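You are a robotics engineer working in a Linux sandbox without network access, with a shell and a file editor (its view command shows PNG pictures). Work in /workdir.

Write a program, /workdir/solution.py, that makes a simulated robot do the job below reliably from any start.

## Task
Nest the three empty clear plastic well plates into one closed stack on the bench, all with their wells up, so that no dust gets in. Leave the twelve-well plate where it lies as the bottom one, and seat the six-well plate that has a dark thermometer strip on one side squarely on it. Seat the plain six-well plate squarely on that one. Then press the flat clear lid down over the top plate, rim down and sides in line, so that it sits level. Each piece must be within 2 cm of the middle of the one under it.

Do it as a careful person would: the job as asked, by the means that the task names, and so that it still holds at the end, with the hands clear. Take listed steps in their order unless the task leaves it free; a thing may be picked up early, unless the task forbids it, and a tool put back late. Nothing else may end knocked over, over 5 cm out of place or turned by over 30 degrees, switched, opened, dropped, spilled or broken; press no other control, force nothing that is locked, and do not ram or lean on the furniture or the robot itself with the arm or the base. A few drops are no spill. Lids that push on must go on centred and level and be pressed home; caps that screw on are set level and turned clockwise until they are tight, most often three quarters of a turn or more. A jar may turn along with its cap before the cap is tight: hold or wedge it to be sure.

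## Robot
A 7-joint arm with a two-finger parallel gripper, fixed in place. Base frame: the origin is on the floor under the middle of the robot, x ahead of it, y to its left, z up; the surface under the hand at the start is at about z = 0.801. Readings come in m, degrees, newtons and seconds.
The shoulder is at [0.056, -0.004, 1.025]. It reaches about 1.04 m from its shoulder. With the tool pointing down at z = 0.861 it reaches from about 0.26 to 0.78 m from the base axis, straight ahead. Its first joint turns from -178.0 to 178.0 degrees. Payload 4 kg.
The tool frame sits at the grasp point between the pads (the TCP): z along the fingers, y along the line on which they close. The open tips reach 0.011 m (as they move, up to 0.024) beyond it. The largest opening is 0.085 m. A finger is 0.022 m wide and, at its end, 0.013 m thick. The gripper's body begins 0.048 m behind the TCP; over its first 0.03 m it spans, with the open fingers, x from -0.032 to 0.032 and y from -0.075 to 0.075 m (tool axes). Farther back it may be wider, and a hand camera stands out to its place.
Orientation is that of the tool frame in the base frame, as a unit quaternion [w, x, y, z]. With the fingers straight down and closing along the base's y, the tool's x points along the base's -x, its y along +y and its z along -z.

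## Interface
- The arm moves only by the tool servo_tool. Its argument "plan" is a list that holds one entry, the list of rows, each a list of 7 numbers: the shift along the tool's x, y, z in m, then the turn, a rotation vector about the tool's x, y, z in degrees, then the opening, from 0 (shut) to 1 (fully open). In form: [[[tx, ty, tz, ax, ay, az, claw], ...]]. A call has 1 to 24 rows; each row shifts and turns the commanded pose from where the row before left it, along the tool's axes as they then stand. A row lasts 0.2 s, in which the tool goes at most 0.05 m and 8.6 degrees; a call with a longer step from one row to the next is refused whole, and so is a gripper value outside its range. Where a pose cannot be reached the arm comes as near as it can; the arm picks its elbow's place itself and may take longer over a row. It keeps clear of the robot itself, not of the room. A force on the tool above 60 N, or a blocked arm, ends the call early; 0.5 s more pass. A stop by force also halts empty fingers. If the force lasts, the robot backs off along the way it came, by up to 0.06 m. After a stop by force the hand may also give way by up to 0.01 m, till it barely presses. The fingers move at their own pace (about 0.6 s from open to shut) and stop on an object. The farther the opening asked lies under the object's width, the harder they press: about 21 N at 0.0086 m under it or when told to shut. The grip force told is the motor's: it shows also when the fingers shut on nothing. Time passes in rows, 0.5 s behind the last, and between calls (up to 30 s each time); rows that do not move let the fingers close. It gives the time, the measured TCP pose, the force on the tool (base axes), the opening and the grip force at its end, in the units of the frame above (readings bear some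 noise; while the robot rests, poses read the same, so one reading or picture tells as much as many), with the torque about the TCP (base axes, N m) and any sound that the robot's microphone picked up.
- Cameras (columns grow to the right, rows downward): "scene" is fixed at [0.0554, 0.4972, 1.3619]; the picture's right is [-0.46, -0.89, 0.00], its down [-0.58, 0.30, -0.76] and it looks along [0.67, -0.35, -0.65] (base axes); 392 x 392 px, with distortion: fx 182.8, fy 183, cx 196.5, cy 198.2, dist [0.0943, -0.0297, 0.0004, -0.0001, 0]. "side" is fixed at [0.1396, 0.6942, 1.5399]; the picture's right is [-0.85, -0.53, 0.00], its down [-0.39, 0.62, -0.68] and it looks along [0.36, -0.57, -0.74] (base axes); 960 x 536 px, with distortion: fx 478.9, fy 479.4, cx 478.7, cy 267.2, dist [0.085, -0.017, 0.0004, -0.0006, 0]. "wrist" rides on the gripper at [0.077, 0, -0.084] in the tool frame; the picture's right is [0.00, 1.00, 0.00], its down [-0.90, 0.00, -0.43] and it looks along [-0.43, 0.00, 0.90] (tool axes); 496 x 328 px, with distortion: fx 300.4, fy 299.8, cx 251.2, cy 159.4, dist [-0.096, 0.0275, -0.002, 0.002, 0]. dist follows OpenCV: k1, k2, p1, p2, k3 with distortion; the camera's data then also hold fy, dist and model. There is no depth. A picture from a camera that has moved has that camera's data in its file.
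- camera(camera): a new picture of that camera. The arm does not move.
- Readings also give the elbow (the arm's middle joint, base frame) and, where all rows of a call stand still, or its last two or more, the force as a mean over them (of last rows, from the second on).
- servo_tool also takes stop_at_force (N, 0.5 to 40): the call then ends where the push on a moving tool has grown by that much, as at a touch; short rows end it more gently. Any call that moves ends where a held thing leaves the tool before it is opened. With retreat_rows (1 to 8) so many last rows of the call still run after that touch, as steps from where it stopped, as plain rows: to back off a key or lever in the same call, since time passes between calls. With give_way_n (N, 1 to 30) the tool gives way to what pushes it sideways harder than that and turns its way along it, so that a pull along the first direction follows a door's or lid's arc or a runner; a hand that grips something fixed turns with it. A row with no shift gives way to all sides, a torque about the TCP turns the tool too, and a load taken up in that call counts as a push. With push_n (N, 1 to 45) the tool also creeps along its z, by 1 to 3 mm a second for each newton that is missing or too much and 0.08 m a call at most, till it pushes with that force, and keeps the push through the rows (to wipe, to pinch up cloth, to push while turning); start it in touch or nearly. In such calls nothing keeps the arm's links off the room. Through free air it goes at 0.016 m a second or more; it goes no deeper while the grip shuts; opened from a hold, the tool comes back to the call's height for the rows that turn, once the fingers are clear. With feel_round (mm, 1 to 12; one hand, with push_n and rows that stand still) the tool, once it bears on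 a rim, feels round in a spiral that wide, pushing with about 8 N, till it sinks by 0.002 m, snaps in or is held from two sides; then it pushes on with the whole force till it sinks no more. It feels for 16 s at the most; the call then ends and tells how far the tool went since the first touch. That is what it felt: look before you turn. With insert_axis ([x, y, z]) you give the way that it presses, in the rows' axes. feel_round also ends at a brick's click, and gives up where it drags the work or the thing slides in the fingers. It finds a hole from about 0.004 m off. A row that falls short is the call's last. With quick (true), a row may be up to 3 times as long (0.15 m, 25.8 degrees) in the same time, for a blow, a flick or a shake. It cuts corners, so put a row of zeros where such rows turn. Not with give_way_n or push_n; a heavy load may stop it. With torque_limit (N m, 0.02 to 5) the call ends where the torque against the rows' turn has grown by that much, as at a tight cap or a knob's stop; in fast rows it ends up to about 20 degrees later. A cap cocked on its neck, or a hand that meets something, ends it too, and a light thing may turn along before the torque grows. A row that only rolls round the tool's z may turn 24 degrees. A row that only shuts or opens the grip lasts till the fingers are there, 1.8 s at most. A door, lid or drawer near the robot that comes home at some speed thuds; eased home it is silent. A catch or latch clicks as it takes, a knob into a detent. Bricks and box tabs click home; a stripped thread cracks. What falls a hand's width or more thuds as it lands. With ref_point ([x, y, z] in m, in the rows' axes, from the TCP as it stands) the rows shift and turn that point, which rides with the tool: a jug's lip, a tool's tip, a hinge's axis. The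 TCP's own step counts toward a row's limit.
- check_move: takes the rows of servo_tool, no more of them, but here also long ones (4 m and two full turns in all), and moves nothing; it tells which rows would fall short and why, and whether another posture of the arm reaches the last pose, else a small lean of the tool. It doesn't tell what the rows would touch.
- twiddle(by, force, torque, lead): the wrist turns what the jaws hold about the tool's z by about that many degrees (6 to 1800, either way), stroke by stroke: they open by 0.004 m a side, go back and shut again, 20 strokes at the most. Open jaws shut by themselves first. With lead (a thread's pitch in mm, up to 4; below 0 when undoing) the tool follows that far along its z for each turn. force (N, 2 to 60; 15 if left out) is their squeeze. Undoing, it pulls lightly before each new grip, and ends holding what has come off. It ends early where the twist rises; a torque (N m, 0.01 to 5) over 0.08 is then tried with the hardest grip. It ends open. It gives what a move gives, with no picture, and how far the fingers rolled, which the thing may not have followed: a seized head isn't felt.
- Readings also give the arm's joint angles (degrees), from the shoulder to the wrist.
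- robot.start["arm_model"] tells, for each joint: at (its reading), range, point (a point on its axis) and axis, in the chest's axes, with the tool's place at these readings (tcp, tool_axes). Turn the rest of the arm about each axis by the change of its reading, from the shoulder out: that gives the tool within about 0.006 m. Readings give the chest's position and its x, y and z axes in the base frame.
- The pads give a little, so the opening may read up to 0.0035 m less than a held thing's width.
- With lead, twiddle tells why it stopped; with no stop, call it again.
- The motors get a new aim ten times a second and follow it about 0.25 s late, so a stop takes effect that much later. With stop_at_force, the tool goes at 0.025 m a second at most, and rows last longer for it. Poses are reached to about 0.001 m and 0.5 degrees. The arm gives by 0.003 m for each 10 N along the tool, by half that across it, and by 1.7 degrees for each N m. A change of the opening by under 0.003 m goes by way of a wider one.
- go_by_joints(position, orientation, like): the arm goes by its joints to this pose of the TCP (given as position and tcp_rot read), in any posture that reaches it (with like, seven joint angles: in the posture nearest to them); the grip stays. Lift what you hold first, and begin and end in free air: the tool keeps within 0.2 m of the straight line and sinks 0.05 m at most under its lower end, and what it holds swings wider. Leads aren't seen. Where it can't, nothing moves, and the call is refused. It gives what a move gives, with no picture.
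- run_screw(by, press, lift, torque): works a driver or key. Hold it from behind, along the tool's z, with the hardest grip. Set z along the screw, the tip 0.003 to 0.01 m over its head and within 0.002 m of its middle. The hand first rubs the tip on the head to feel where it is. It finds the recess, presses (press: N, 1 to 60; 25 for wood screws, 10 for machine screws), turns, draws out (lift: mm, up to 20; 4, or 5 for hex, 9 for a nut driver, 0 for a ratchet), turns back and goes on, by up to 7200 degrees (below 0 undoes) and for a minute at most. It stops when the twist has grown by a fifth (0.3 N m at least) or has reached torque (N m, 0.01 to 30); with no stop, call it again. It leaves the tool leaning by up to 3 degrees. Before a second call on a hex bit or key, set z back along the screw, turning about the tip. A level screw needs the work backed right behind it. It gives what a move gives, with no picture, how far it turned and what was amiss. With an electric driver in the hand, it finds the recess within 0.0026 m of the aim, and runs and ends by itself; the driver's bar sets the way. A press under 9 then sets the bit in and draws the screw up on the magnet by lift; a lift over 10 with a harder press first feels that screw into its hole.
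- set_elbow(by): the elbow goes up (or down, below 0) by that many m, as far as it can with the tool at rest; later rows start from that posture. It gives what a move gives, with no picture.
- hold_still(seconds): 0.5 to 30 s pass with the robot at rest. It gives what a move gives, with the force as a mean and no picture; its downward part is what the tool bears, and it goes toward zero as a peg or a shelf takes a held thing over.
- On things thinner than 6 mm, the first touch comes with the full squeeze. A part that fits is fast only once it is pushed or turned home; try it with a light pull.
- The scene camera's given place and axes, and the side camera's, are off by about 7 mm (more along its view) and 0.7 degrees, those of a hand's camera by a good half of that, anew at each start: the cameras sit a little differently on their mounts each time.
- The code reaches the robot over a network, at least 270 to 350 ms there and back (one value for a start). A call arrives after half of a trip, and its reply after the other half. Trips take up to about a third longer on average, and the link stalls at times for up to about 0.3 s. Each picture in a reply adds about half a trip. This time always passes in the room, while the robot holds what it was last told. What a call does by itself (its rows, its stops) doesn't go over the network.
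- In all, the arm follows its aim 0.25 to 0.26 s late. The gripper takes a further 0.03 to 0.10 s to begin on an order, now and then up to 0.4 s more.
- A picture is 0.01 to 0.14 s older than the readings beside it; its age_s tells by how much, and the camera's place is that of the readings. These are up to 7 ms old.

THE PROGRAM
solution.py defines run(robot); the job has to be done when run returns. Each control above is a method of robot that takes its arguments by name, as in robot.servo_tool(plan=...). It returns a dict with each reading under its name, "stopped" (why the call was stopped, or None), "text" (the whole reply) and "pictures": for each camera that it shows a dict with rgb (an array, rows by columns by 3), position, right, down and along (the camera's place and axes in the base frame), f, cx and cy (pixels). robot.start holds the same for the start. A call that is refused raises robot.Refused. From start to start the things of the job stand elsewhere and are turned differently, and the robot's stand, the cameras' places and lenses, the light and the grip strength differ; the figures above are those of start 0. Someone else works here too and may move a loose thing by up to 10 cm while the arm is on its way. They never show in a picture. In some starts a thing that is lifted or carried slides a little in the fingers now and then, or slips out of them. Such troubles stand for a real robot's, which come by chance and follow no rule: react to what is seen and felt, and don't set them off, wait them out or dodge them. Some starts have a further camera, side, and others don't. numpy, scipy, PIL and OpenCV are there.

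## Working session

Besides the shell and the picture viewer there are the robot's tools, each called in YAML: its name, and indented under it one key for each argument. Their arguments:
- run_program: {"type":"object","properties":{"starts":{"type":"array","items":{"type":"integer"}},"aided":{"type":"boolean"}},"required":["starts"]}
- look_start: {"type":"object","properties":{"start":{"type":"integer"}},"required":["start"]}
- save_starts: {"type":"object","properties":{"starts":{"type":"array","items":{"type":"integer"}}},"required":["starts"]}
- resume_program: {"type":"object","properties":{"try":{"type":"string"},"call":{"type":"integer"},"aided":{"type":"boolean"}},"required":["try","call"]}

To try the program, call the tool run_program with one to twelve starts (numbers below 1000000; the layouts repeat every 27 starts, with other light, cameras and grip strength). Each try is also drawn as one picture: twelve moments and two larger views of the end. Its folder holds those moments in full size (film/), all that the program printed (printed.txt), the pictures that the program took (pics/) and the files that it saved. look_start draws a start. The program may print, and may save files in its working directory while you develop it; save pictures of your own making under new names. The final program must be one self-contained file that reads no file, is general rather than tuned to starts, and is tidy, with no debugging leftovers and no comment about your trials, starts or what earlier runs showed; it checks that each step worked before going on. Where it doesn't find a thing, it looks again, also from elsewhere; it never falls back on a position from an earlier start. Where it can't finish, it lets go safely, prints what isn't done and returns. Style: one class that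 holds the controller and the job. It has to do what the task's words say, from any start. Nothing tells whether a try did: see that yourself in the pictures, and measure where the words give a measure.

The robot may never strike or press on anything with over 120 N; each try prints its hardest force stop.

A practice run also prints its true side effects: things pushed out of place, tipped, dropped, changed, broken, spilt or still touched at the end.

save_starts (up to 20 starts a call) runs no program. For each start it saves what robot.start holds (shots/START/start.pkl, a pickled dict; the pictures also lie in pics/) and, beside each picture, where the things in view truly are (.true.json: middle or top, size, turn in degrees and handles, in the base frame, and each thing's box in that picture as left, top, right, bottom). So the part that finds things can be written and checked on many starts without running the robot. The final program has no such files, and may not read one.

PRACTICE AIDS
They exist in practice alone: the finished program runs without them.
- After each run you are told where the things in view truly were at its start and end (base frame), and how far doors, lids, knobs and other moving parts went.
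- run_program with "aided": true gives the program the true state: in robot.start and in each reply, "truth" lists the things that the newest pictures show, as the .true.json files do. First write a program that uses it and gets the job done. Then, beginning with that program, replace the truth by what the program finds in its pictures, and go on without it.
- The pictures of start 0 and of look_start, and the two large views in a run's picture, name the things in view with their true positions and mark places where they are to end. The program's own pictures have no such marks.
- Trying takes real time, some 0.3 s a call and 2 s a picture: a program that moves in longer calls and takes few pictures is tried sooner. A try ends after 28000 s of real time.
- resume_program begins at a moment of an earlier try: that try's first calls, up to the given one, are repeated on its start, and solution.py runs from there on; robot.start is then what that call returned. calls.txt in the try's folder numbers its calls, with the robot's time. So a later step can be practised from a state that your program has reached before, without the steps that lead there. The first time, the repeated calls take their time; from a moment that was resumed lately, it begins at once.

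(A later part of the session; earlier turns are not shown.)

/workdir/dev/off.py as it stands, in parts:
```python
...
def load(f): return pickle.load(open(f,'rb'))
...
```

run_program:
  starts: [1000,1001,1002,1003,1004,1005]

```text
start 1000: the program ran to its end; ended at 277 s after 144 calls; force stops 0; side effects: none; picture: runs/046_start1000/film.png
truly, at the start (base frame, m): six-well plate with thermometer strip middle [0.431, 0.394, 0.81], turned 161.0 degrees; twelve-well plate middle [0.204, 0.239, 0.81], turned 7.0 degrees; six-well plate middle [0.609, 0.132, 0.81], turned 122.0 degrees; well plate lid middle [0.479, -0.009, 0.805], turned -88.0 degrees; print head lever middle [0.465, 0.595, 0.994], turned to -0.0 degrees (shut 0.0, open 85.0); apply button middle [0.507, 0.311, 0.834], slid to -0.0 (shut 0.0, open 0.004); ribbon take-up knob middle [0.538, 0.626, 1.053], turned to 0.0 degrees (shut 0.0, open 360.0); feed button middle [0.533, 0.284, 0.834], slid to -0.0 (shut 0.0, open 0.004); printer cover middle [0.608, 0.485, 1.012], turned to -0.0 degrees (shut 0.0, open 165.0)
truly, at the end (base frame, m): six-well plate with thermometer strip middle [0.201, 0.237, 0.828], turned -173.0 degrees; twelve-well plate middle [0.201, 0.237, 0.81], turned 7.0 degrees; six-well plate middle [0.201, 0.237, 0.846], turned -173.0 degrees; well plate lid middle [0.2, 0.236, 0.854], turned 7.0 degrees; print head lever middle [0.465, 0.595, 0.994], turned to -0.0 degrees (shut 0.0, open 85.0); apply button middle [0.507, 0.311, 0.834], slid to -0.0 (shut 0.0, open 0.004); feed button middle [0.533, 0.284, 0.834], slid to -0.0 (shut 0.0, open 0.004); printer cover middle [0.608, 0.485, 1.012], turned to -0.0 degrees (shut 0.0,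 open 165.0); reset button middle [0.56, 0.258, 0.834], slid to -0.0 (shut 0.0, open 0.004); ribbon take-up knob middle [0.538, 0.626, 1.053], turned to 0.0 degrees (shut 0.0, open 360.0); ribbon supply knob middle [0.605, 0.562, 1.054], turned to 0.0 degrees (shut 0.0, open 360.0); labeller power switch middle [0.586, 0.231, 0.839], turned to 60.0 degrees (shut 0.0, open 60.0); liner rewind knob middle [0.639, 0.528, 0.916], turned to 0.0 degrees (shut 0.0, open 360.0); applicator swing arm middle [0.484, 0.756, 1.045], turned to -0.0 degrees (shut 0.0, open 104.0); label reel middle [0.694, 0.494, 1.012], turned -45.0 degrees
truly, parts that move: print head lever turns from 0 (shut) to 85 (open) degrees: -0 at the start, -0 to -0 on the way, -0 at the end; apply button slides from 0 (shut) to 4 (open) mm: -0 at the start, -0 to -0 on the way, -0 at the end; ribbon take-up knob turns from 0 (shut) to 360 (open) degrees: 0 at the start, 0 to 0 on the way, 0 at the end; feed button slides from 0 (shut) to 4 (open) mm: -0 at the start, -0 to -0 on the way, -0 at the end; printer cover turns from 0 (shut) to 165 (open) degrees: -0 at the start, -0 to -0 on the way, -0 at the end; reset button slides from 0 (shut) to 4 (open) mm: -0 at the start, -0 to -0 on the way, -0 at the end; labeller power switch turns from 0 (shut) to 60 (open) degrees: 60 at the start, 60 to 60 on the way, 60 at the end; ribbon supply knob turns from 0 (shut) to 360 (open) degrees: 0 at the start, 0 to 0 on the way, 0 at the end
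The stack is closed.

start 1001: the program ran to its end; ended at 141 s after 89 calls; force stops 0; side effects: none; picture: runs/046_start1001/film.png
truly, at the start (base frame, m): six-well plate with thermometer strip middle [0.483, 0.509, 0.81], turned -61.0 degrees; twelve-well plate middle [0.494, 0.078, 0.81], turned -171.0 degrees; six-well plate middle [0.666, 0.139, 0.81], turned 46.0 degrees; well plate lid middle [0.687, -0.175, 0.805], turned -109.0 degrees; labeller power switch middle [0.622, 0.267, 0.839], turned to 60.0 degrees (shut 0.0, open 60.0); reset button middle [0.595, 0.293, 0.834], slid to -0.0 (shut 0.0, open 0.004); feed button middle [0.569, 0.319, 0.834], slid to -0.0 (shut 0.0, open 0.004)
truly, at the end (base frame, m): six-well plate with thermometer strip middle [0.483, 0.509, 0.81], turned -61.0 degrees; twelve-well plate middle [0.494, 0.078, 0.81], turned -171.0 degrees; six-well plate middle [0.666, 0.139, 0.81], turned 46.0 degrees; well plate lid middle [0.687, -0.175, 0.805], turned -109.0 degrees; labeller power switch middle [0.622, 0.267, 0.839], turned to 60.0 degrees (shut 0.0, open 60.0); reset button middle [0.595, 0.293, 0.834], slid to -0.0 (shut 0.0, open 0.004); feed button middle [0.569, 0.319, 0.834], slid to -0.0 (shut 0.0, open 0.004); apply button middle [0.542, 0.346, 0.834], slid to -0.0 (shut 0.0, open 0.004); printer cover middle [0.644, 0.52, 1.012], turned to -0.0 degrees (shut 0.0, open 165.0); label reel middle [0.73, 0.529, 1.012], turned -45.0 degrees; liner rewind knob middle [0.675, 0.563, 0.916], turned to 0.0 degrees (shut 0.0, open 360.0); ribbon supply knob middle [0.641, 0.597, 1.054], turned to 0.0 degrees (shut 0.0, open 360.0); print head lever middle [0.5, 0.631, 0.994],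 turned to -0.0 degrees (shut 0.0, open 85.0)
truly, parts that move: labeller power switch turns from 0 (shut) to 60 (open) degrees: 60 at the start, 60 to 60 on the way, 60 at the end; reset button slides from 0 (shut) to 4 (open) mm: -0 at the start, -0 to -0 on the way, -0 at the end; feed button slides from 0 (shut) to 4 (open) mm: -0 at the start, -0 to -0 on the way, -0 at the end; apply button slides from 0 (shut) to 4 (open) mm: -0 at the start, -0 to -0 on the way, -0 at the end; print head lever turns from 0 (shut) to 85 (open) degrees: -0 at the start, -0 to -0 on the way, -0 at the end; printer cover turns from 0 (shut) to 165 (open) degrees: -0 at the start, -0 to -0 on the way, -0 at the end; read button slides from 0 (shut) to 4 (open) mm: -0 at the start, -0 to -0 on the way, -0 at the end; shaker power switch turns from 0 (shut) to 60 (open) degrees: -0 at the start, -0 to -0 on the way, -0 at the end
Trying again: the arm fell short of a pose.
Trying again: the arm fell short of a pose.
Trying again: the arm fell short of a pose.
Trying again: the arm fell short of a pose.
Trying again: the arm fell short of a pose.
Trying again: the arm fell short of a pose.
Trying again: the arm fell short of a pose.
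Trying again: the arm fell short of a pose.
Trying again: the arm fell short of a pose.
Not finished, since too many tries failed. Not on the stack: six-well plate with the strip, plain six-well plate, lid.

start 1002: the program ran to its end; ended at 292 s after 144 calls; force stops 0; side effects: none; picture: runs/046_start1002/film.png
truly, at the start (base frame, m): six-well plate with thermometer strip middle [0.531, 0.454, 0.81], turned 27.0 degrees; twelve-well plate middle [0.551, 0.136, 0.81], turned 165.0 degrees; six-well plate middle [0.721, 0.098, 0.81], turned -126.0 degrees; well plate lid middle [0.746, -0.147, 0.805], turned 149.0 degrees; labeller power switch middle [0.657, 0.231, 0.839], turned to 60.0 degrees (shut 0.0, open 60.0); reset button middle [0.631, 0.258, 0.834], slid to -0.0 (shut 0.0, open 0.004); feed button middle [0.604, 0.284, 0.834], slid to -0.0 (shut 0.0, open 0.004); apply button middle [0.578, 0.311, 0.834], slid to -0.0 (shut 0.0, open 0.004)
truly, at the end (base frame, m): six-well plate with thermometer strip middle [0.554, 0.139, 0.828], turned -15.0 degrees; twelve-well plate middle [0.554, 0.139, 0.81], turned 165.0 degrees; six-well plate middle [0.554, 0.139, 0.846], turned -15.0 degrees; well plate lid middle [0.555, 0.138, 0.854], turned 165.0 degrees; reset button middle [0.631, 0.258, 0.834], slid to -0.0 (shut 0.0, open 0.004); labeller power switch middle [0.657, 0.231, 0.839], turned to 60.0 degrees (shut 0.0, open 60.0); feed button middle [0.604, 0.284, 0.834], slid to -0.0 (shut 0.0, open 0.004); apply button middle [0.578, 0.311, 0.834], slid to -0.0 (shut 0.0, open 0.004); printer cover middle [0.679, 0.485, 1.012], turned to -0.0 degrees (shut 0.0, open 165.0)
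truly, parts that move: labeller power switch turns from 0 (shut) to 60 (open) degrees: 60 at the start, 60 to 60 on the way, 60 at the end; reset button slides from 0 (shut) to 4 (open) mm: -0 at the start, -0 to -0 on the way, -0 at the end; feed button slides from 0 (shut) to 4 (open) mm: -0 at the start, -0 to -0 on the way, -0 at the end; apply button slides from 0 (shut) to 4 (open) mm: -0 at the start, -0 to -0 on the way, -0 at the end; print head lever turns from 0 (shut) to 85 (open) degrees: -0 at the start, -0 to -0 on the way, -0 at the end; printer cover turns from 0 (shut) to 165 (open) degrees: -0 at the start, -0 to -0 on the way, -0 at the end; liner rewind knob turns from 0 (shut) to 360 (open) degrees: 0 at the start, 0 to 0 on the way, 0 at the end; ribbon supply knob turns from 0 (shut) to 360 (open) degrees: 0 at the start, 0 to 0 on the way, 0 at the end
The stack is closed.

start 1003: the program ran to its end; ended at 298 s after 154 calls; force stops 0; side effects: none; picture: runs/046_start1003/film.png
truly, at the start (base frame, m): six-well plate with thermometer strip middle [0.464, 0.432, 0.81], turned 118.0 degrees; twelve-well plate middle [0.484, 0.058, 0.81], turned 131.0 degrees; six-well plate middle [0.671, 0.089, 0.81], turned -127.0 degrees; well plate lid middle [0.677, -0.161, 0.805], turned 5.0 degrees; labeller power switch middle [0.621, 0.196, 0.839], turned to 60.0 degrees (shut 0.0, open 60.0); reset button middle [0.595, 0.222, 0.834], slid to -0.0 (shut 0.0, open 0.004); feed button middle [0.569, 0.249, 0.834], slid to -0.0 (shut 0.0, open 0.004)
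truly, at the end (base frame, m): six-well plate with thermometer strip middle [0.477, 0.057, 0.828], turned 131.0 degrees; twelve-well plate middle [0.477, 0.057, 0.81], turned 131.0 degrees; six-well plate middle [0.477, 0.057, 0.846], turned -49.0 degrees; well plate lid middle [0.476, 0.057, 0.854], turned 131.0 degrees; labeller power switch middle [0.621, 0.196, 0.839], turned to 60.0 degrees (shut 0.0, open 60.0); reset button middle [0.595, 0.222, 0.834], slid to -0.0 (shut 0.0, open 0.004); feed button middle [0.569, 0.249, 0.834], slid to -0.0 (shut 0.0, open 0.004); apply button middle [0.542, 0.275, 0.834], slid to -0.0 (shut 0.0, open 0.004); printer cover middle [0.644, 0.45, 1.012], turned to -0.0 degrees (shut 0.0, open 165.0)
truly, parts that move: labeller power switch turns from 0 (shut) to 60 (open) degrees: 60 at the start, 60 to 60 on the way, 60 at the end; reset button slides from 0 (shut) to 4 (open) mm: -0 at the start, -0 to -0 on the way, -0 at the end; feed button slides from 0 (shut) to 4 (open) mm: -0 at the start, -0 to -0 on the way, -0 at the end; apply button slides from 0 (shut) to 4 (open) mm: -0 at the start, -0 to -0 on the way, -0 at the end; print head lever turns from 0 (shut) to 85 (open) degrees: -0 at the start, -0 to -0 on the way, -0 at the end; printer cover turns from 0 (shut) to 165 (open) degrees: -0 at the start, -0 to -0 on the way, -0 at the end; ribbon take-up knob turns from 0 (shut) to 360 (open) degrees: 0 at the start, 0 to 0 on the way, 0 at the end; print head slides from 0 (shut) to 10 (open) mm: -0 at the start, -0 to -0 on the way, -0 at the end
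Trying again: the finger did not go down beside the lid.
The stack is closed.

start 1004: the program ran to its end; ended at 323 s after 166 calls; force stops 0; side effects: none; picture: runs/046_start1004/film.png
truly, at the start (base frame, m): six-well plate with thermometer strip middle [0.373, 0.419, 0.81], turned 61.0 degrees; twelve-well plate middle [0.429, -0.003, 0.81], turned 115.0 degrees; six-well plate middle [0.632, 0.084, 0.81], turned 73.0 degrees; well plate lid middle [0.652, -0.157, 0.805], turned 111.0 degrees; labeller power switch middle [0.586, 0.231, 0.839], turned to 60.0 degrees (shut 0.0, open 60.0); read button middle [0.873, -0.12, 0.814], slid to -0.0 (shut 0.0, open 0.004); reset button middle [0.56, 0.258, 0.834], slid to -0.0 (shut 0.0, open 0.004)
truly, at the end (base frame, m): six-well plate with thermometer strip middle [0.425, -0.005, 0.828], turned -65.0 degrees; twelve-well plate middle [0.425, -0.005, 0.81], turned 115.0 degrees; six-well plate middle [0.425, -0.005, 0.846], turned 115.0 degrees; well plate lid middle [0.425, -0.004, 0.854], turned 115.0 degrees; labeller power switch middle [0.586, 0.231, 0.839], turned to 60.0 degrees (shut 0.0, open 60.0); reset button middle [0.56, 0.258, 0.834], slid to -0.0 (shut 0.0, open 0.004); feed button middle [0.533, 0.284, 0.834], slid to -0.0 (shut 0.0, open 0.004); apply button middle [0.507, 0.311, 0.834], slid to -0.0 (shut 0.0, open 0.004); read button middle [0.873, -0.12, 0.814], slid to -0.0 (shut 0.0, open 0.004)
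truly, parts that move: labeller power switch turns from 0 (shut) to 60 (open) degrees: 60 at the start, 60 to 60 on the way, 60 at the end; read button slides from 0 (shut) to 4 (open) mm: -0 at the start, -0 to -0 on the way, -0 at the end; reset button slides from 0 (shut) to 4 (open) mm: -0 at the start, -0 to -0 on the way, -0 at the end; apply button slides from 0 (shut) to 4 (open) mm: -0 at the start, -0 to -0 on the way, -0 at the end; feed button slides from 0 (shut) to 4 (open) mm: -0 at the start, -0 to -0 on the way, -0 at the end; print head lever turns from 0 (shut) to 85 (open) degrees: -0 at the start, -0 to -0 on the way, -0 at the end; printer cover turns from 0 (shut) to 165 (open) degrees: -0 at the start, -0 to -0 on the way, -0 at the end; ribbon take-up knob turns from 0 (shut) to 360 (open) degrees: 0 at the start, 0 to 0 on the way, 0 at the end
The stack is closed.

start 1005: the program ran to its end; ended at 319 s after 165 calls; force stops 0; side effects: none; picture: runs/046_start1005/film.png
truly, at the start (base frame, m): six-well plate with thermometer strip middle [0.563, 0.458, 0.81], turned -119.0 degrees; twelve-well plate middle [0.57, 0.123, 0.81], turned 133.0 degrees; six-well plate middle [0.722, 0.164, 0.81], turned -115.0 degrees; well plate lid middle [0.745, -0.083, 0.805], turned -37.0 degrees
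truly, at the end (base frame, m): six-well plate with thermometer strip middle [0.577, 0.124, 0.828], turned -47.0 degrees; twelve-well plate middle [0.577, 0.124, 0.81], turned 133.0 degrees; six-well plate middle [0.577, 0.124, 0.846], turned -47.0 degrees; well plate lid middle [0.578, 0.124, 0.854], turned -47.0 degrees; labeller power switch middle [0.692, 0.267, 0.839], turned to 60.0 degrees (shut 0.0, open 60.0); reset button middle [0.666, 0.293, 0.834], slid to -0.0 (shut 0.0, open 0.004); feed button middle [0.639, 0.32, 0.834], slid to -0.0 (shut 0.0, open 0.004); apply button middle [0.613, 0.346, 0.834], slid to -0.0 (shut 0.0, open 0.004)
truly, parts that move: apply button slides from 0 (shut) to 4 (open) mm: -0 at the start, -0 to -0 on the way, -0 at the end; feed button slides from 0 (shut) to 4 (open) mm: -0 at the start, -0 to -0 on the way, -0 at the end; reset button slides from 0 (shut) to 4 (open) mm: -0 at the start, -0 to -0 on the way, -0 at the end; print head lever turns from 0 (shut) to 85 (open) degrees: -0 at the start, -0 to -0 on the way, -0 at the end; labeller power switch turns from 0 (shut) to 60 (open) degrees: 60 at the start, 60 to 60 on the way, 60 at the end; printer cover turns from 0 (shut) to 165 (open) degrees: -0 at the start, -0 to -0 on the way, -0 at the end; liner rewind knob turns from 0 (shut) to 360 (open) degrees: 0 at the start, 0 to 0 on the way, 0 at the end; read button slides from 0 (shut) to 4 (open) mm: -0 at the start, -0 to -0 on the way, -0 at the end
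Trying again: the move was stopped: stopped in row 7: the held thing left the tool; the commanded pose is now the measured one.
The stack is closed.
```

```bash
cd /workdir; cut -c1-260 runs/046_start1001/calls.txt | head -100; ls runs/046_start1001 runs/046_start1001/pics | head -60
```

```text
1 3.2 s servo_tool
2 4.4 s set_elbow
3 4.6 s camera
4 7.7 s servo_tool
5 8.7 s servo_tool
6 10.7 s servo_tool
7 12.9 s set_elbow
8 13.2 s camera
9 19.8 s servo_tool
10 21.6 s set_elbow
11 21.9 s camera
12 25.5 s servo_tool
13 27.0 s set_elbow
14 27.2 s camera
15 30.6 s servo_tool
16 32.2 s set_elbow
17 32.5 s camera
18 35.9 s servo_tool
19 37.3 s set_elbow
20 37.6 s camera
21 40.6 s servo_tool
22 41.7 s set_elbow
23 42.0 s camera
24 46.2 s servo_tool
25 47.2 s set_elbow
26 47.5 s camera
27 51.1 s servo_tool
28 52.2 s set_elbow
29 52.5 s camera
30 56.0 s servo_tool
31 57.1 s set_elbow
32 57.4 s camera
33 60.7 s servo_tool
34 62.4 s set_elbow
35 62.7 s camera
36 66.1 s servo_tool
37 67.2 s set_elbow
38 67.5 s camera
39 71.2 s servo_tool
40 72.3 s set_elbow
41 72.6 s camera
42 75.6 s servo_tool
43 76.7 s set_elbow
44 77.0 s camera
45 79.4 s servo_tool
46 80.5 s set_elbow
47 80.8 s camera
48 83.2 s servo_tool
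49 84.2 s servo_tool
50 85.2 s servo_tool
51 86.2 s servo_tool
52 87.2 s servo_tool
53 88.2 s servo_tool
54 89.6 s servo_tool
55 90.6 s servo_tool
56 91.8 s servo_tool
57 92.8 s servo_tool
58 95.0 s servo_tool
59 96.1 s set_elbow
60 96.4 s camera
61 100.0 s servo_tool
62 101.1 s set_elbow
63 101.4 s camera
64 105.0 s servo_tool
65 106.1 s set_elbow
66 106.4 s camera
67 110.0 s servo_tool
68 111.0 s set_elbow
69 111.4 s camera
70 114.9 s servo_tool
71 116.0 s set_elbow
72 116.3 s camera
73 119.7 s servo_tool
74 120.8 s set_elbow
75 121.1 s camera
76 124.5 s servo_tool
77 126.0 s set_elbow
78 126.3 s camera
79 130.1 s servo_tool
80 131.2 s set_elbow
81 131.4 s camera
82 133.5 s servo_tool
83 134.5 s servo_tool
84 135.5 s servo_tool
85 136.5 s servo_tool
86 137.7 s servo_tool
87 138.7 s servo_tool
88 139.7 s servo_tool
89 141.1 s servo_tool
runs/046_start1001:
calls.txt
film
film.png
pics
printed.txt
solution.py

runs/046_start1001/pics:
000_scene.json
000_scene.png
000_side.json
000_side.png
000_wrist.json
000_wrist.png
003_wrist.json
003_wrist.png
010_wrist.json
010_wrist.png
014_wrist.json
014_wrist.png
018_wrist.json
018_wrist.png
022_wrist.json
022_wrist.png
025_wrist.json
025_wrist.png
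029_wrist.json
029_wrist.png
033_wrist.json
033_wrist.png
037_wrist.json
037_wrist.png
040_wrist.json
040_wrist.png
044_wrist.json
044_wrist.png
048_wrist.json
048_wrist.png
052_wrist.json
052_wrist.png
056_wrist.json
056_wrist.png
059_wrist.json
059_wrist.png
075_wrist.json
075_wrist.png
079_wrist.json
079_wrist.png
082_wrist.json
082_wrist.png
086_wrist.json
086_wrist.png
090_wrist.json
090_wrist.png
093_wrist.json
093_wrist.png
097_wrist.json
097_wrist.png
100_wrist.json
```

View /workdir/runs/046_start1001/film.png

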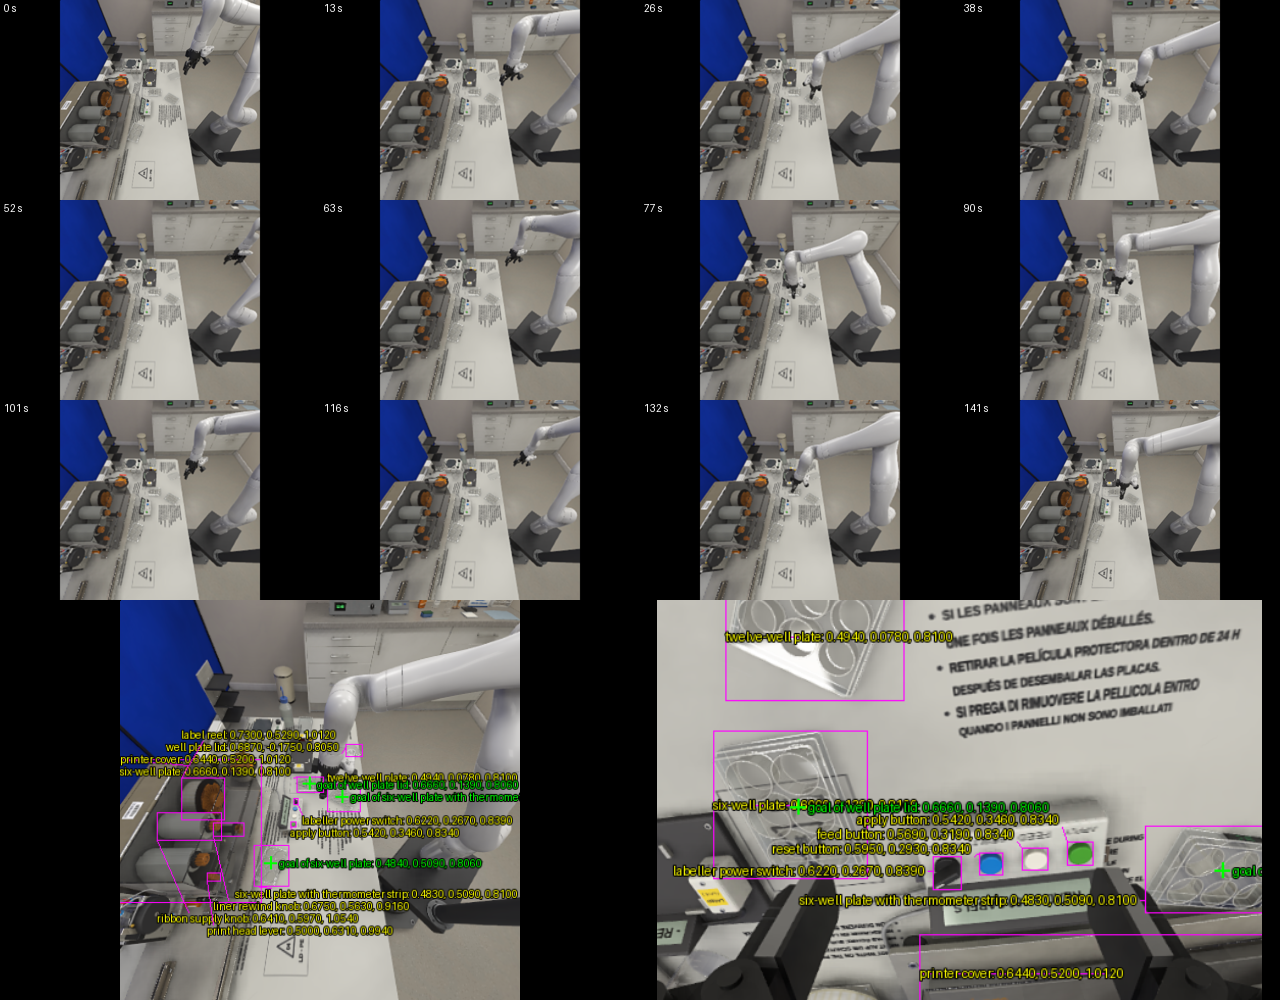

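save_starts:
  starts: [1001]

```text
shots/1001: start.pkl, pics/000_scene.true.json, pics/000_wrist.true.json, pics/000_side.true.json
```

```bash
cd /workdir; python - <<'E'
import pickle,glob,numpy as np
np.set_printoptions(suppress=True,precision=3,linewidth=170)
for n in list(range(40))+[1001]:
    s=pickle.load(open(f'shots/{n}/start.pkl','rb'))
    print(n,s['joint angles'],s['position'],s['chest position'],np.round(s['elbow'],2))
print(s['arm_model'])
E
```

```text
0 [-43.2, 46.0, -84.8, 85.5, 45.8, 89.3, 140.0] [0.5079, -0.0067, 1.0133] [0.0001, 0.0, 1.0249] [ 0.27 -0.21  1.32]
1 [-1.3, 13.0, 23.9, 87.9, -5.3, 80.2, -154.5] [0.4396, -0.1352, 1.071] [0.0, 0.0001, 1.0246] [ 0.16 -0.01  1.43]
2 [51.9, 15.0, 0.4, 83.2, -0.1, 81.8, 128.5] [0.3197, 0.3303, 1.077] [0.0001, 0.0001, 1.0247] [0.13 0.08 1.43]
3 [-9.6, 20.2, -42.5, 94.7, 14.3, 70.6, 144.1] [0.4349, 0.1493, 1.0089] [0.0, 0.0, 1.0247] [ 0.2  -0.03  1.42]
4 [-18.9, 27.4, 27.0, 77.6, -12.4, 77.8, -134.1] [0.4626, -0.2854, 1.0198] [-0.0, -0.0001, 1.0249] [ 0.25 -0.07  1.4 ]
5 [-5.3, 13.7, 34.2, 81.4, -7.6, 87.2, -140.9] [0.4098, -0.2084, 1.1073] [-0.0001, 0.0002, 1.0249] [ 0.16 -0.02  1.43]
6 [-22.8, 28.7, -51.7, 87.9, 23.0, 74.5, 148.4] [0.4947, 0.0813, 1.0061] [0.0, 0.0, 1.0248] [ 0.24 -0.08  1.4 ]
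7 [-22.5, 16.1, -56.9, 85.5, 13.5, 85.5, 145.7] [0.4153, 0.1324, 1.0985] [0.0001, 0.0, 1.0248] [ 0.16 -0.05  1.43]
8 [-43.7, 35.3, -88.6, 81.6, 35.6, 96.0, 139.7] [0.4587, 0.0337, 1.099] [-0.0, -0.0001, 1.0249] [ 0.23 -0.17  1.37]
9 [13.5, 22.7, 47.8, 88.6, -17.1, 76.4, -143.8] [0.474, -0.143, 1.0256] [-0.0001, 0.0, 1.025] [0.23 0.03 1.41]
10 [-38.3, 24.2, -63.4, 89.9, 21.9, 79.5, 152.9] [0.4585, 0.0362, 1.0464] [0.0001, -0.0, 1.0248] [ 0.18 -0.11  1.41]
11 [-27.3, 24.3, -65.2, 86.8, 22.1, 83.0, 141.4] [0.4449, 0.1147, 1.0652] [-0.0, 0.0001, 1.0248] [ 0.2  -0.09  1.41]
12 [-18.8, 14.5, -54.3, 87.5, 11.8, 84.0, 144.1] [0.4016, 0.1491, 1.0925] [-0.0, -0.0001, 1.0247] [ 0.15 -0.04  1.43]
13 [34.2, 13.5, -4.4, 79.8, 1.0, 86.7, 141.5] [0.3852, 0.2509, 1.1069] [-0.0, -0.0001, 1.025] [0.14 0.05 1.43]
14 [-2.9, 19.5, -38.5, 94.6, 12.7, 70.4, 141.8] [0.4251, 0.175, 1.0088] [0.0001, -0.0001, 1.0247] [ 0.2  -0.01  1.42]
15 [54.9, 15.5, -1.7, 92.1, 0.5, 72.3, 123.3] [0.2879, 0.3434, 1.0255] [-0.0001, 0.0001, 1.0247] [0.13 0.09 1.43]
16 [-2.2, 12.9, 25.0, 86.8, -5.5, 81.4, -152.6] [0.4352, -0.1469, 1.0774] [0.0, -0.0001, 1.0247] [ 0.15 -0.01  1.43]
17 [21.5, 26.8, -17.9, 73.1, 8.1, 81.3, 141.2] [0.475, 0.2638, 1.0455] [0.0, -0.0001, 1.0246] [0.24 0.07 1.4 ]
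18 [63.6, 13.1, -1.9, 88.4, 0.4, 78.5, 114.5] [0.2286, 0.3658, 1.0626] [-0.0001, -0.0001, 1.0248] [0.11 0.08 1.43]
19 [39.5, 19.1, -0.3, 73.9, 0.1, 87.0, 140.2] [0.4062, 0.2897, 1.0967] [0.0001, -0.0001, 1.0248] [0.17 0.09 1.43]
20 [5.4, 11.9, 20.5, 82.7, -4.2, 86.1, -165.1] [0.4543, -0.0718, 1.1049] [-0.0002, -0.0001, 1.0248] [0.15 0.   1.44]
21 [22.0, 27.3, -15.7, 77.1, 7.3, 76.5, 142.3] [0.4775, 0.2593, 1.0174] [0.0001, 0.0001, 1.0247] [0.24 0.07 1.4 ]
22 [45.7, 10.1, -3.8, 86.3, 0.7, 83.6, 130.5] [0.3126, 0.2907, 1.095] [0.0001, -0.0001, 1.0248] [0.12 0.05 1.44]
23 [18.5, 21.5, -20.7, 79.9, 7.6, 79.9, 140.9] [0.4424, 0.2434, 1.0533] [-0.0, 0.0001, 1.0249] [0.21 0.04 1.42]
24 [54.3, 18.9, -1.0, 84.2, 0.3, 77.0, 124.8] [0.3125, 0.3628, 1.0428] [0.0001, -0.0, 1.0247] [0.14 0.1  1.42]
25 [4.8, 30.3, -32.8, 79.6, 16.5, 74.9, 141.6] [0.5033, 0.2053, 1.0] [-0.0001, 0.0002, 1.0248] [0.27 0.01 1.39]
26 [-1.9, 12.7, 24.7, 85.2, -5.3, 83.2, -153.3] [0.4366, -0.1435, 1.0876] [0.0001, 0.0001, 1.0249] [ 0.16 -0.01  1.44]
27 [55.1, 14.9, 1.1, 78.1, -0.3, 87.0, 126.0] [0.3053, 0.3439, 1.1056] [0.0002, -0.0001, 1.0248] [0.13 0.08 1.43]
28 [8.1, 15.8, -32.8, 80.9, 8.5, 85.8, 139.4] [0.4046, 0.2186, 1.099] [-0.0, 0.0, 1.0249] [0.17 0.01 1.43]
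29 [-19.5, 24.6, -59.9, 92.1, 21.8, 76.1, 136.5] [0.4343, 0.1503, 1.027] [-0.0001, 0.0002, 1.0247] [ 0.22 -0.06  1.41]
30 [-18.2, 27.5, 27.1, 78.1, -12.4, 77.3, -134.6] [0.4655, -0.2808, 1.017] [0.0001, 0.0001, 1.0247] [ 0.25 -0.07  1.4 ]
31 [4.6, 13.4, 30.2, 89.5, -6.8, 78.9, -153.7] [0.4402, -0.1287, 1.0629] [-0.0001, 0.0001, 1.0247] [0.16 0.   1.44]
32 [46.4, 15.1, -0.2, 87.6, 0.0, 77.2, 133.4] [0.3451, 0.3036, 1.0523] [0.0001, -0.0, 1.0249] [0.14 0.07 1.43]
33 [41.0, 13.5, 0.2, 80.0, -0.1, 86.5, 139.2] [0.3712, 0.2711, 1.1051] [-0.0, 0.0002, 1.0248] [0.14 0.06 1.43]
34 [13.5, 12.7, 38.7, 87.1, -8.0, 83.0, -154.5] [0.4401, -0.1122, 1.0856] [0.0, -0.0, 1.0249] [0.15 0.02 1.43]
35 [64.3, 17.3, 0.0, 86.4, 0.0, 76.3, 115.7] [0.2452, 0.3889, 1.0426] [-0.0, -0.0002, 1.0248] [0.12 0.11 1.43]
36 [70.2, 21.8, -0.8, 83.8, 0.3, 74.3, 109.0] [0.2105, 0.4338, 1.0209] [-0.0, 0.0001, 1.0249] [0.12 0.14 1.41]
37 [2.5, 15.4, 30.7, 79.1, -7.8, 87.6, -152.3] [0.4567, -0.1408, 1.1064] [-0.0, -0.0001, 1.0247] [0.17 0.   1.43]
38 [-3.5, 16.6, -41.4, 85.8, 11.0, 81.7, 141.6] [0.4154, 0.1843, 1.0758] [-0.0, -0.0001, 1.0246] [ 0.18 -0.01  1.43]
39 [42.2, 26.0, 0.0, 69.3, 0.0, 84.7, 137.8] [0.4273, 0.3357, 1.0641] [-0.0003, 0.0, 1.0249] [0.2  0.12 1.4 ]
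1001 [125.0, -42.2, 78.0, 84.2, 42.3, 102.3, 140.0] [0.4595, -0.0212, 1.1028] [0.0, 0.0002, 1.0249] [ 0.23 -0.22  1.34]
{'at': [124.96, -42.18, 78.01, 84.18, 42.26, 102.32, 140.03], 'range': [[-175.0, 175.0], [-126.0, 126.0], [-175.0, 175.0], [2.0, 145.0], [-175.0, 175.0], [-117.0, 117.0], [-175.0, 175.0]], 'point': [[0.06, 0.0, -0.1284], [0.0644, 0.0031, 0.0], [0.1506, -0.109, 0.1559], [0.2278, -0.2218, 0.316], [0.3801, -0.088, 0.3647], [0.4593, -0.0214, 0.3874], [0.4593, -0.0213, 0.22]], 'axis': [[0.0, 0.0, 1.0], [-0.8196, -0.573, 0.0], [-0.3848, 0.5503, -0.741], [-0.5856, 0.475, 0.6569], [-0.7488, -0.6273, -0.2139], [-0.6421, 0.7666, -0.0002], [-0.0006, -0.0003, 1.0]], 'slides': [False, False, False, False, False, False, False], 'tcp': [0.4594, -0.0212, 0.0779], 'tool_axes': [[-1.0, 0.0003, -0.0006], [0.0003, 1.0, 0.0003], [0.0006, 0.0003, -1.0]]}
```

save_starts:
  starts: [40,41,42,43,44,45,46,47,48,49,50,51,52,53,54,55,56,57,58,59]

```text
shots/40: start.pkl, pics/000_scene.true.json, pics/000_wrist.true.json, pics/000_side.true.json
shots/41: start.pkl, pics/000_scene.true.json, pics/000_wrist.true.json, pics/000_side.true.json
shots/42: start.pkl, pics/000_scene.true.json, pics/000_wrist.true.json, pics/000_side.true.json
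shots/43: start.pkl, pics/000_scene.true.json, pics/000_wrist.true.json, pics/000_side.true.json
shots/44: start.pkl, pics/000_scene.true.json, pics/000_wrist.true.json, pics/000_side.true.json
shots/45: start.pkl, pics/000_scene.true.json, pics/000_wrist.true.json, pics/000_side.true.json
shots/46: start.pkl, pics/000_scene.true.json, pics/000_wrist.true.json, pics/000_side.true.json
shots/47: start.pkl, pics/000_scene.true.json, pics/000_wrist.true.json, pics/000_side.true.json
shots/48: start.pkl, pics/000_scene.true.json, pics/000_wrist.true.json, pics/000_side.true.json
shots/49: start.pkl, pics/000_scene.true.json, pics/000_wrist.true.json, pics/000_side.true.json
shots/50: start.pkl, pics/000_scene.true.json, pics/000_wrist.true.json, pics/000_side.true.json
shots/51: start.pkl, pics/000_scene.true.json, pics/000_wrist.true.json, pics/000_side.true.json
shots/52: start.pkl, pics/000_scene.true.json, pics/000_wrist.true.json, pics/000_side.true.json
shots/53: start.pkl, pics/000_scene.true.json, pics/000_wrist.true.json, pics/000_side.true.json
shots/54: start.pkl, pics/000_scene.true.json, pics/000_wrist.true.json, pics/000_side.true.json
shots/55: start.pkl, pics/000_scene.true.json, pics/000_wrist.true.json, pics/000_side.true.json
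shots/56: start.pkl, pics/000_scene.true.json, pics/000_wrist.true.json, pics/000_side.true.json
shots/57: start.pkl, pics/000_scene.true.json, pics/000_wrist.true.json, pics/000_side.true.json
shots/58: start.pkl, pics/000_scene.true.json, pics/000_wrist.true.json, pics/000_side.true.json
shots/59: start.pkl, pics/000_scene.true.json, pics/000_wrist.true.json, pics/000_side.true.json
```

save_starts:
  starts: [60,61,62,63,64,65,66,67,68,69,70,71,72,73,74,75,76,77,78,79]

```text
shots/60: start.pkl, pics/000_scene.true.json, pics/000_wrist.true.json, pics/000_side.true.json
shots/61: start.pkl, pics/000_scene.true.json, pics/000_wrist.true.json, pics/000_side.true.json
shots/62: start.pkl, pics/000_scene.true.json, pics/000_wrist.true.json, pics/000_side.true.json
shots/63: start.pkl, pics/000_scene.true.json, pics/000_wrist.true.json, pics/000_side.true.json
shots/64: start.pkl, pics/000_scene.true.json, pics/000_wrist.true.json, pics/000_side.true.json
shots/65: start.pkl, pics/000_scene.true.json, pics/000_wrist.true.json, pics/000_side.true.json
shots/66: start.pkl, pics/000_scene.true.json, pics/000_wrist.true.json, pics/000_side.true.json
shots/67: start.pkl, pics/000_scene.true.json, pics/000_wrist.true.json, pics/000_side.true.json
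shots/68: start.pkl, pics/000_scene.true.json, pics/000_wrist.true.json, pics/000_side.true.json
shots/69: start.pkl, pics/000_scene.true.json, pics/000_wrist.true.json, pics/000_side.true.json
shots/70: start.pkl, pics/000_scene.true.json, pics/000_wrist.true.json, pics/000_side.true.json
shots/71: start.pkl, pics/000_scene.true.json, pics/000_wrist.true.json, pics/000_side.true.json
shots/72: start.pkl, pics/000_scene.true.json, pics/000_wrist.true.json, pics/000_side.true.json
shots/73: start.pkl, pics/000_scene.true.json, pics/000_wrist.true.json, pics/000_side.true.json
shots/74: start.pkl, pics/000_scene.true.json, pics/000_wrist.true.json, pics/000_side.true.json
shots/75: start.pkl, pics/000_scene.true.json, pics/000_wrist.true.json, pics/000_side.true.json
shots/76: start.pkl, pics/000_scene.true.json, pics/000_wrist.true.json, pics/000_side.true.json
shots/77: start.pkl, pics/000_scene.true.json, pics/000_wrist.true.json, pics/000_side.true.json
shots/78: start.pkl, pics/000_scene.true.json, pics/000_wrist.true.json, pics/000_side.true.json
shots/79: start.pkl, pics/000_scene.true.json, pics/000_wrist.true.json, pics/000_side.true.json
```

save_starts:
  starts: [80,81,82,83,84,85,86,87,88,89,90,91,92,93,94,95,96,97,98,99]

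```text
shots/80: start.pkl, pics/000_scene.true.json, pics/000_wrist.true.json, pics/000_side.true.json
shots/81: start.pkl, pics/000_scene.true.json, pics/000_wrist.true.json, pics/000_side.true.json
shots/82: start.pkl, pics/000_scene.true.json, pics/000_wrist.true.json, pics/000_side.true.json
shots/83: start.pkl, pics/000_scene.true.json, pics/000_wrist.true.json, pics/000_side.true.json
shots/84: start.pkl, pics/000_scene.true.json, pics/000_wrist.true.json, pics/000_side.true.json
shots/85: start.pkl, pics/000_scene.true.json, pics/000_wrist.true.json, pics/000_side.true.json
shots/86: start.pkl, pics/000_scene.true.json, pics/000_wrist.true.json, pics/000_side.true.json
shots/87: start.pkl, pics/000_scene.true.json, pics/000_wrist.true.json, pics/000_side.true.json
shots/88: start.pkl, pics/000_scene.true.json, pics/000_wrist.true.json, pics/000_side.true.json
shots/89: start.pkl, pics/000_scene.true.json, pics/000_wrist.true.json, pics/000_side.true.json
shots/90: start.pkl, pics/000_scene.true.json, pics/000_wrist.true.json, pics/000_side.true.json
shots/91: start.pkl, pics/000_scene.true.json, pics/000_wrist.true.json, pics/000_side.true.json
shots/92: start.pkl, pics/000_scene.true.json, pics/000_wrist.true.json, pics/000_side.true.json
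shots/93: start.pkl, pics/000_scene.true.json, pics/000_wrist.true.json, pics/000_side.true.json
shots/94: start.pkl, pics/000_scene.true.json, pics/000_wrist.true.json, pics/000_side.true.json
shots/95: start.pkl, pics/000_scene.true.json, pics/000_wrist.true.json, pics/000_side.true.json
shots/96: start.pkl, pics/000_scene.true.json, pics/000_wrist.true.json, pics/000_side.true.json
shots/97: start.pkl, pics/000_scene.true.json, pics/000_wrist.true.json, pics/000_side.true.json
shots/98: start.pkl, pics/000_scene.true.json, pics/000_wrist.true.json, pics/000_side.true.json
shots/99: start.pkl, pics/000_scene.true.json, pics/000_wrist.true.json, pics/000_side.true.json
```

save_starts:
  starts: [100,101,102,103,104,105,106,107,108,109,110,111,112,113,114,115,116,117,118,119]

```text
shots/100: start.pkl, pics/000_scene.true.json, pics/000_wrist.true.json, pics/000_side.true.json
shots/101: start.pkl, pics/000_scene.true.json, pics/000_wrist.true.json, pics/000_side.true.json
shots/102: start.pkl, pics/000_scene.true.json, pics/000_wrist.true.json, pics/000_side.true.json
shots/103: start.pkl, pics/000_scene.true.json, pics/000_wrist.true.json, pics/000_side.true.json
shots/104: start.pkl, pics/000_scene.true.json, pics/000_wrist.true.json, pics/000_side.true.json
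shots/105: start.pkl, pics/000_scene.true.json, pics/000_wrist.true.json, pics/000_side.true.json
shots/106: start.pkl, pics/000_scene.true.json, pics/000_wrist.true.json, pics/000_side.true.json
shots/107: start.pkl, pics/000_scene.true.json, pics/000_wrist.true.json, pics/000_side.true.json
shots/108: start.pkl, pics/000_scene.true.json, pics/000_wrist.true.json, pics/000_side.true.json
shots/109: start.pkl, pics/000_scene.true.json, pics/000_wrist.true.json, pics/000_side.true.json
shots/110: start.pkl, pics/000_scene.true.json, pics/000_wrist.true.json, pics/000_side.true.json
shots/111: start.pkl, pics/000_scene.true.json, pics/000_wrist.true.json, pics/000_side.true.json
shots/112: start.pkl, pics/000_scene.true.json, pics/000_wrist.true.json, pics/000_side.true.json
shots/113: start.pkl, pics/000_scene.true.json, pics/000_wrist.true.json, pics/000_side.true.json
shots/114: start.pkl, pics/000_scene.true.json, pics/000_wrist.true.json, pics/000_side.true.json
shots/115: start.pkl, pics/000_scene.true.json, pics/000_wrist.true.json, pics/000_side.true.json
shots/116: start.pkl, pics/000_scene.true.json, pics/000_wrist.true.json, pics/000_side.true.json
shots/117: start.pkl, pics/000_scene.true.json, pics/000_wrist.true.json, pics/000_side.true.json
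shots/118: start.pkl, pics/000_scene.true.json, pics/000_wrist.true.json, pics/000_side.true.json
shots/119: start.pkl, pics/000_scene.true.json, pics/000_wrist.true.json, pics/000_side.true.json
```

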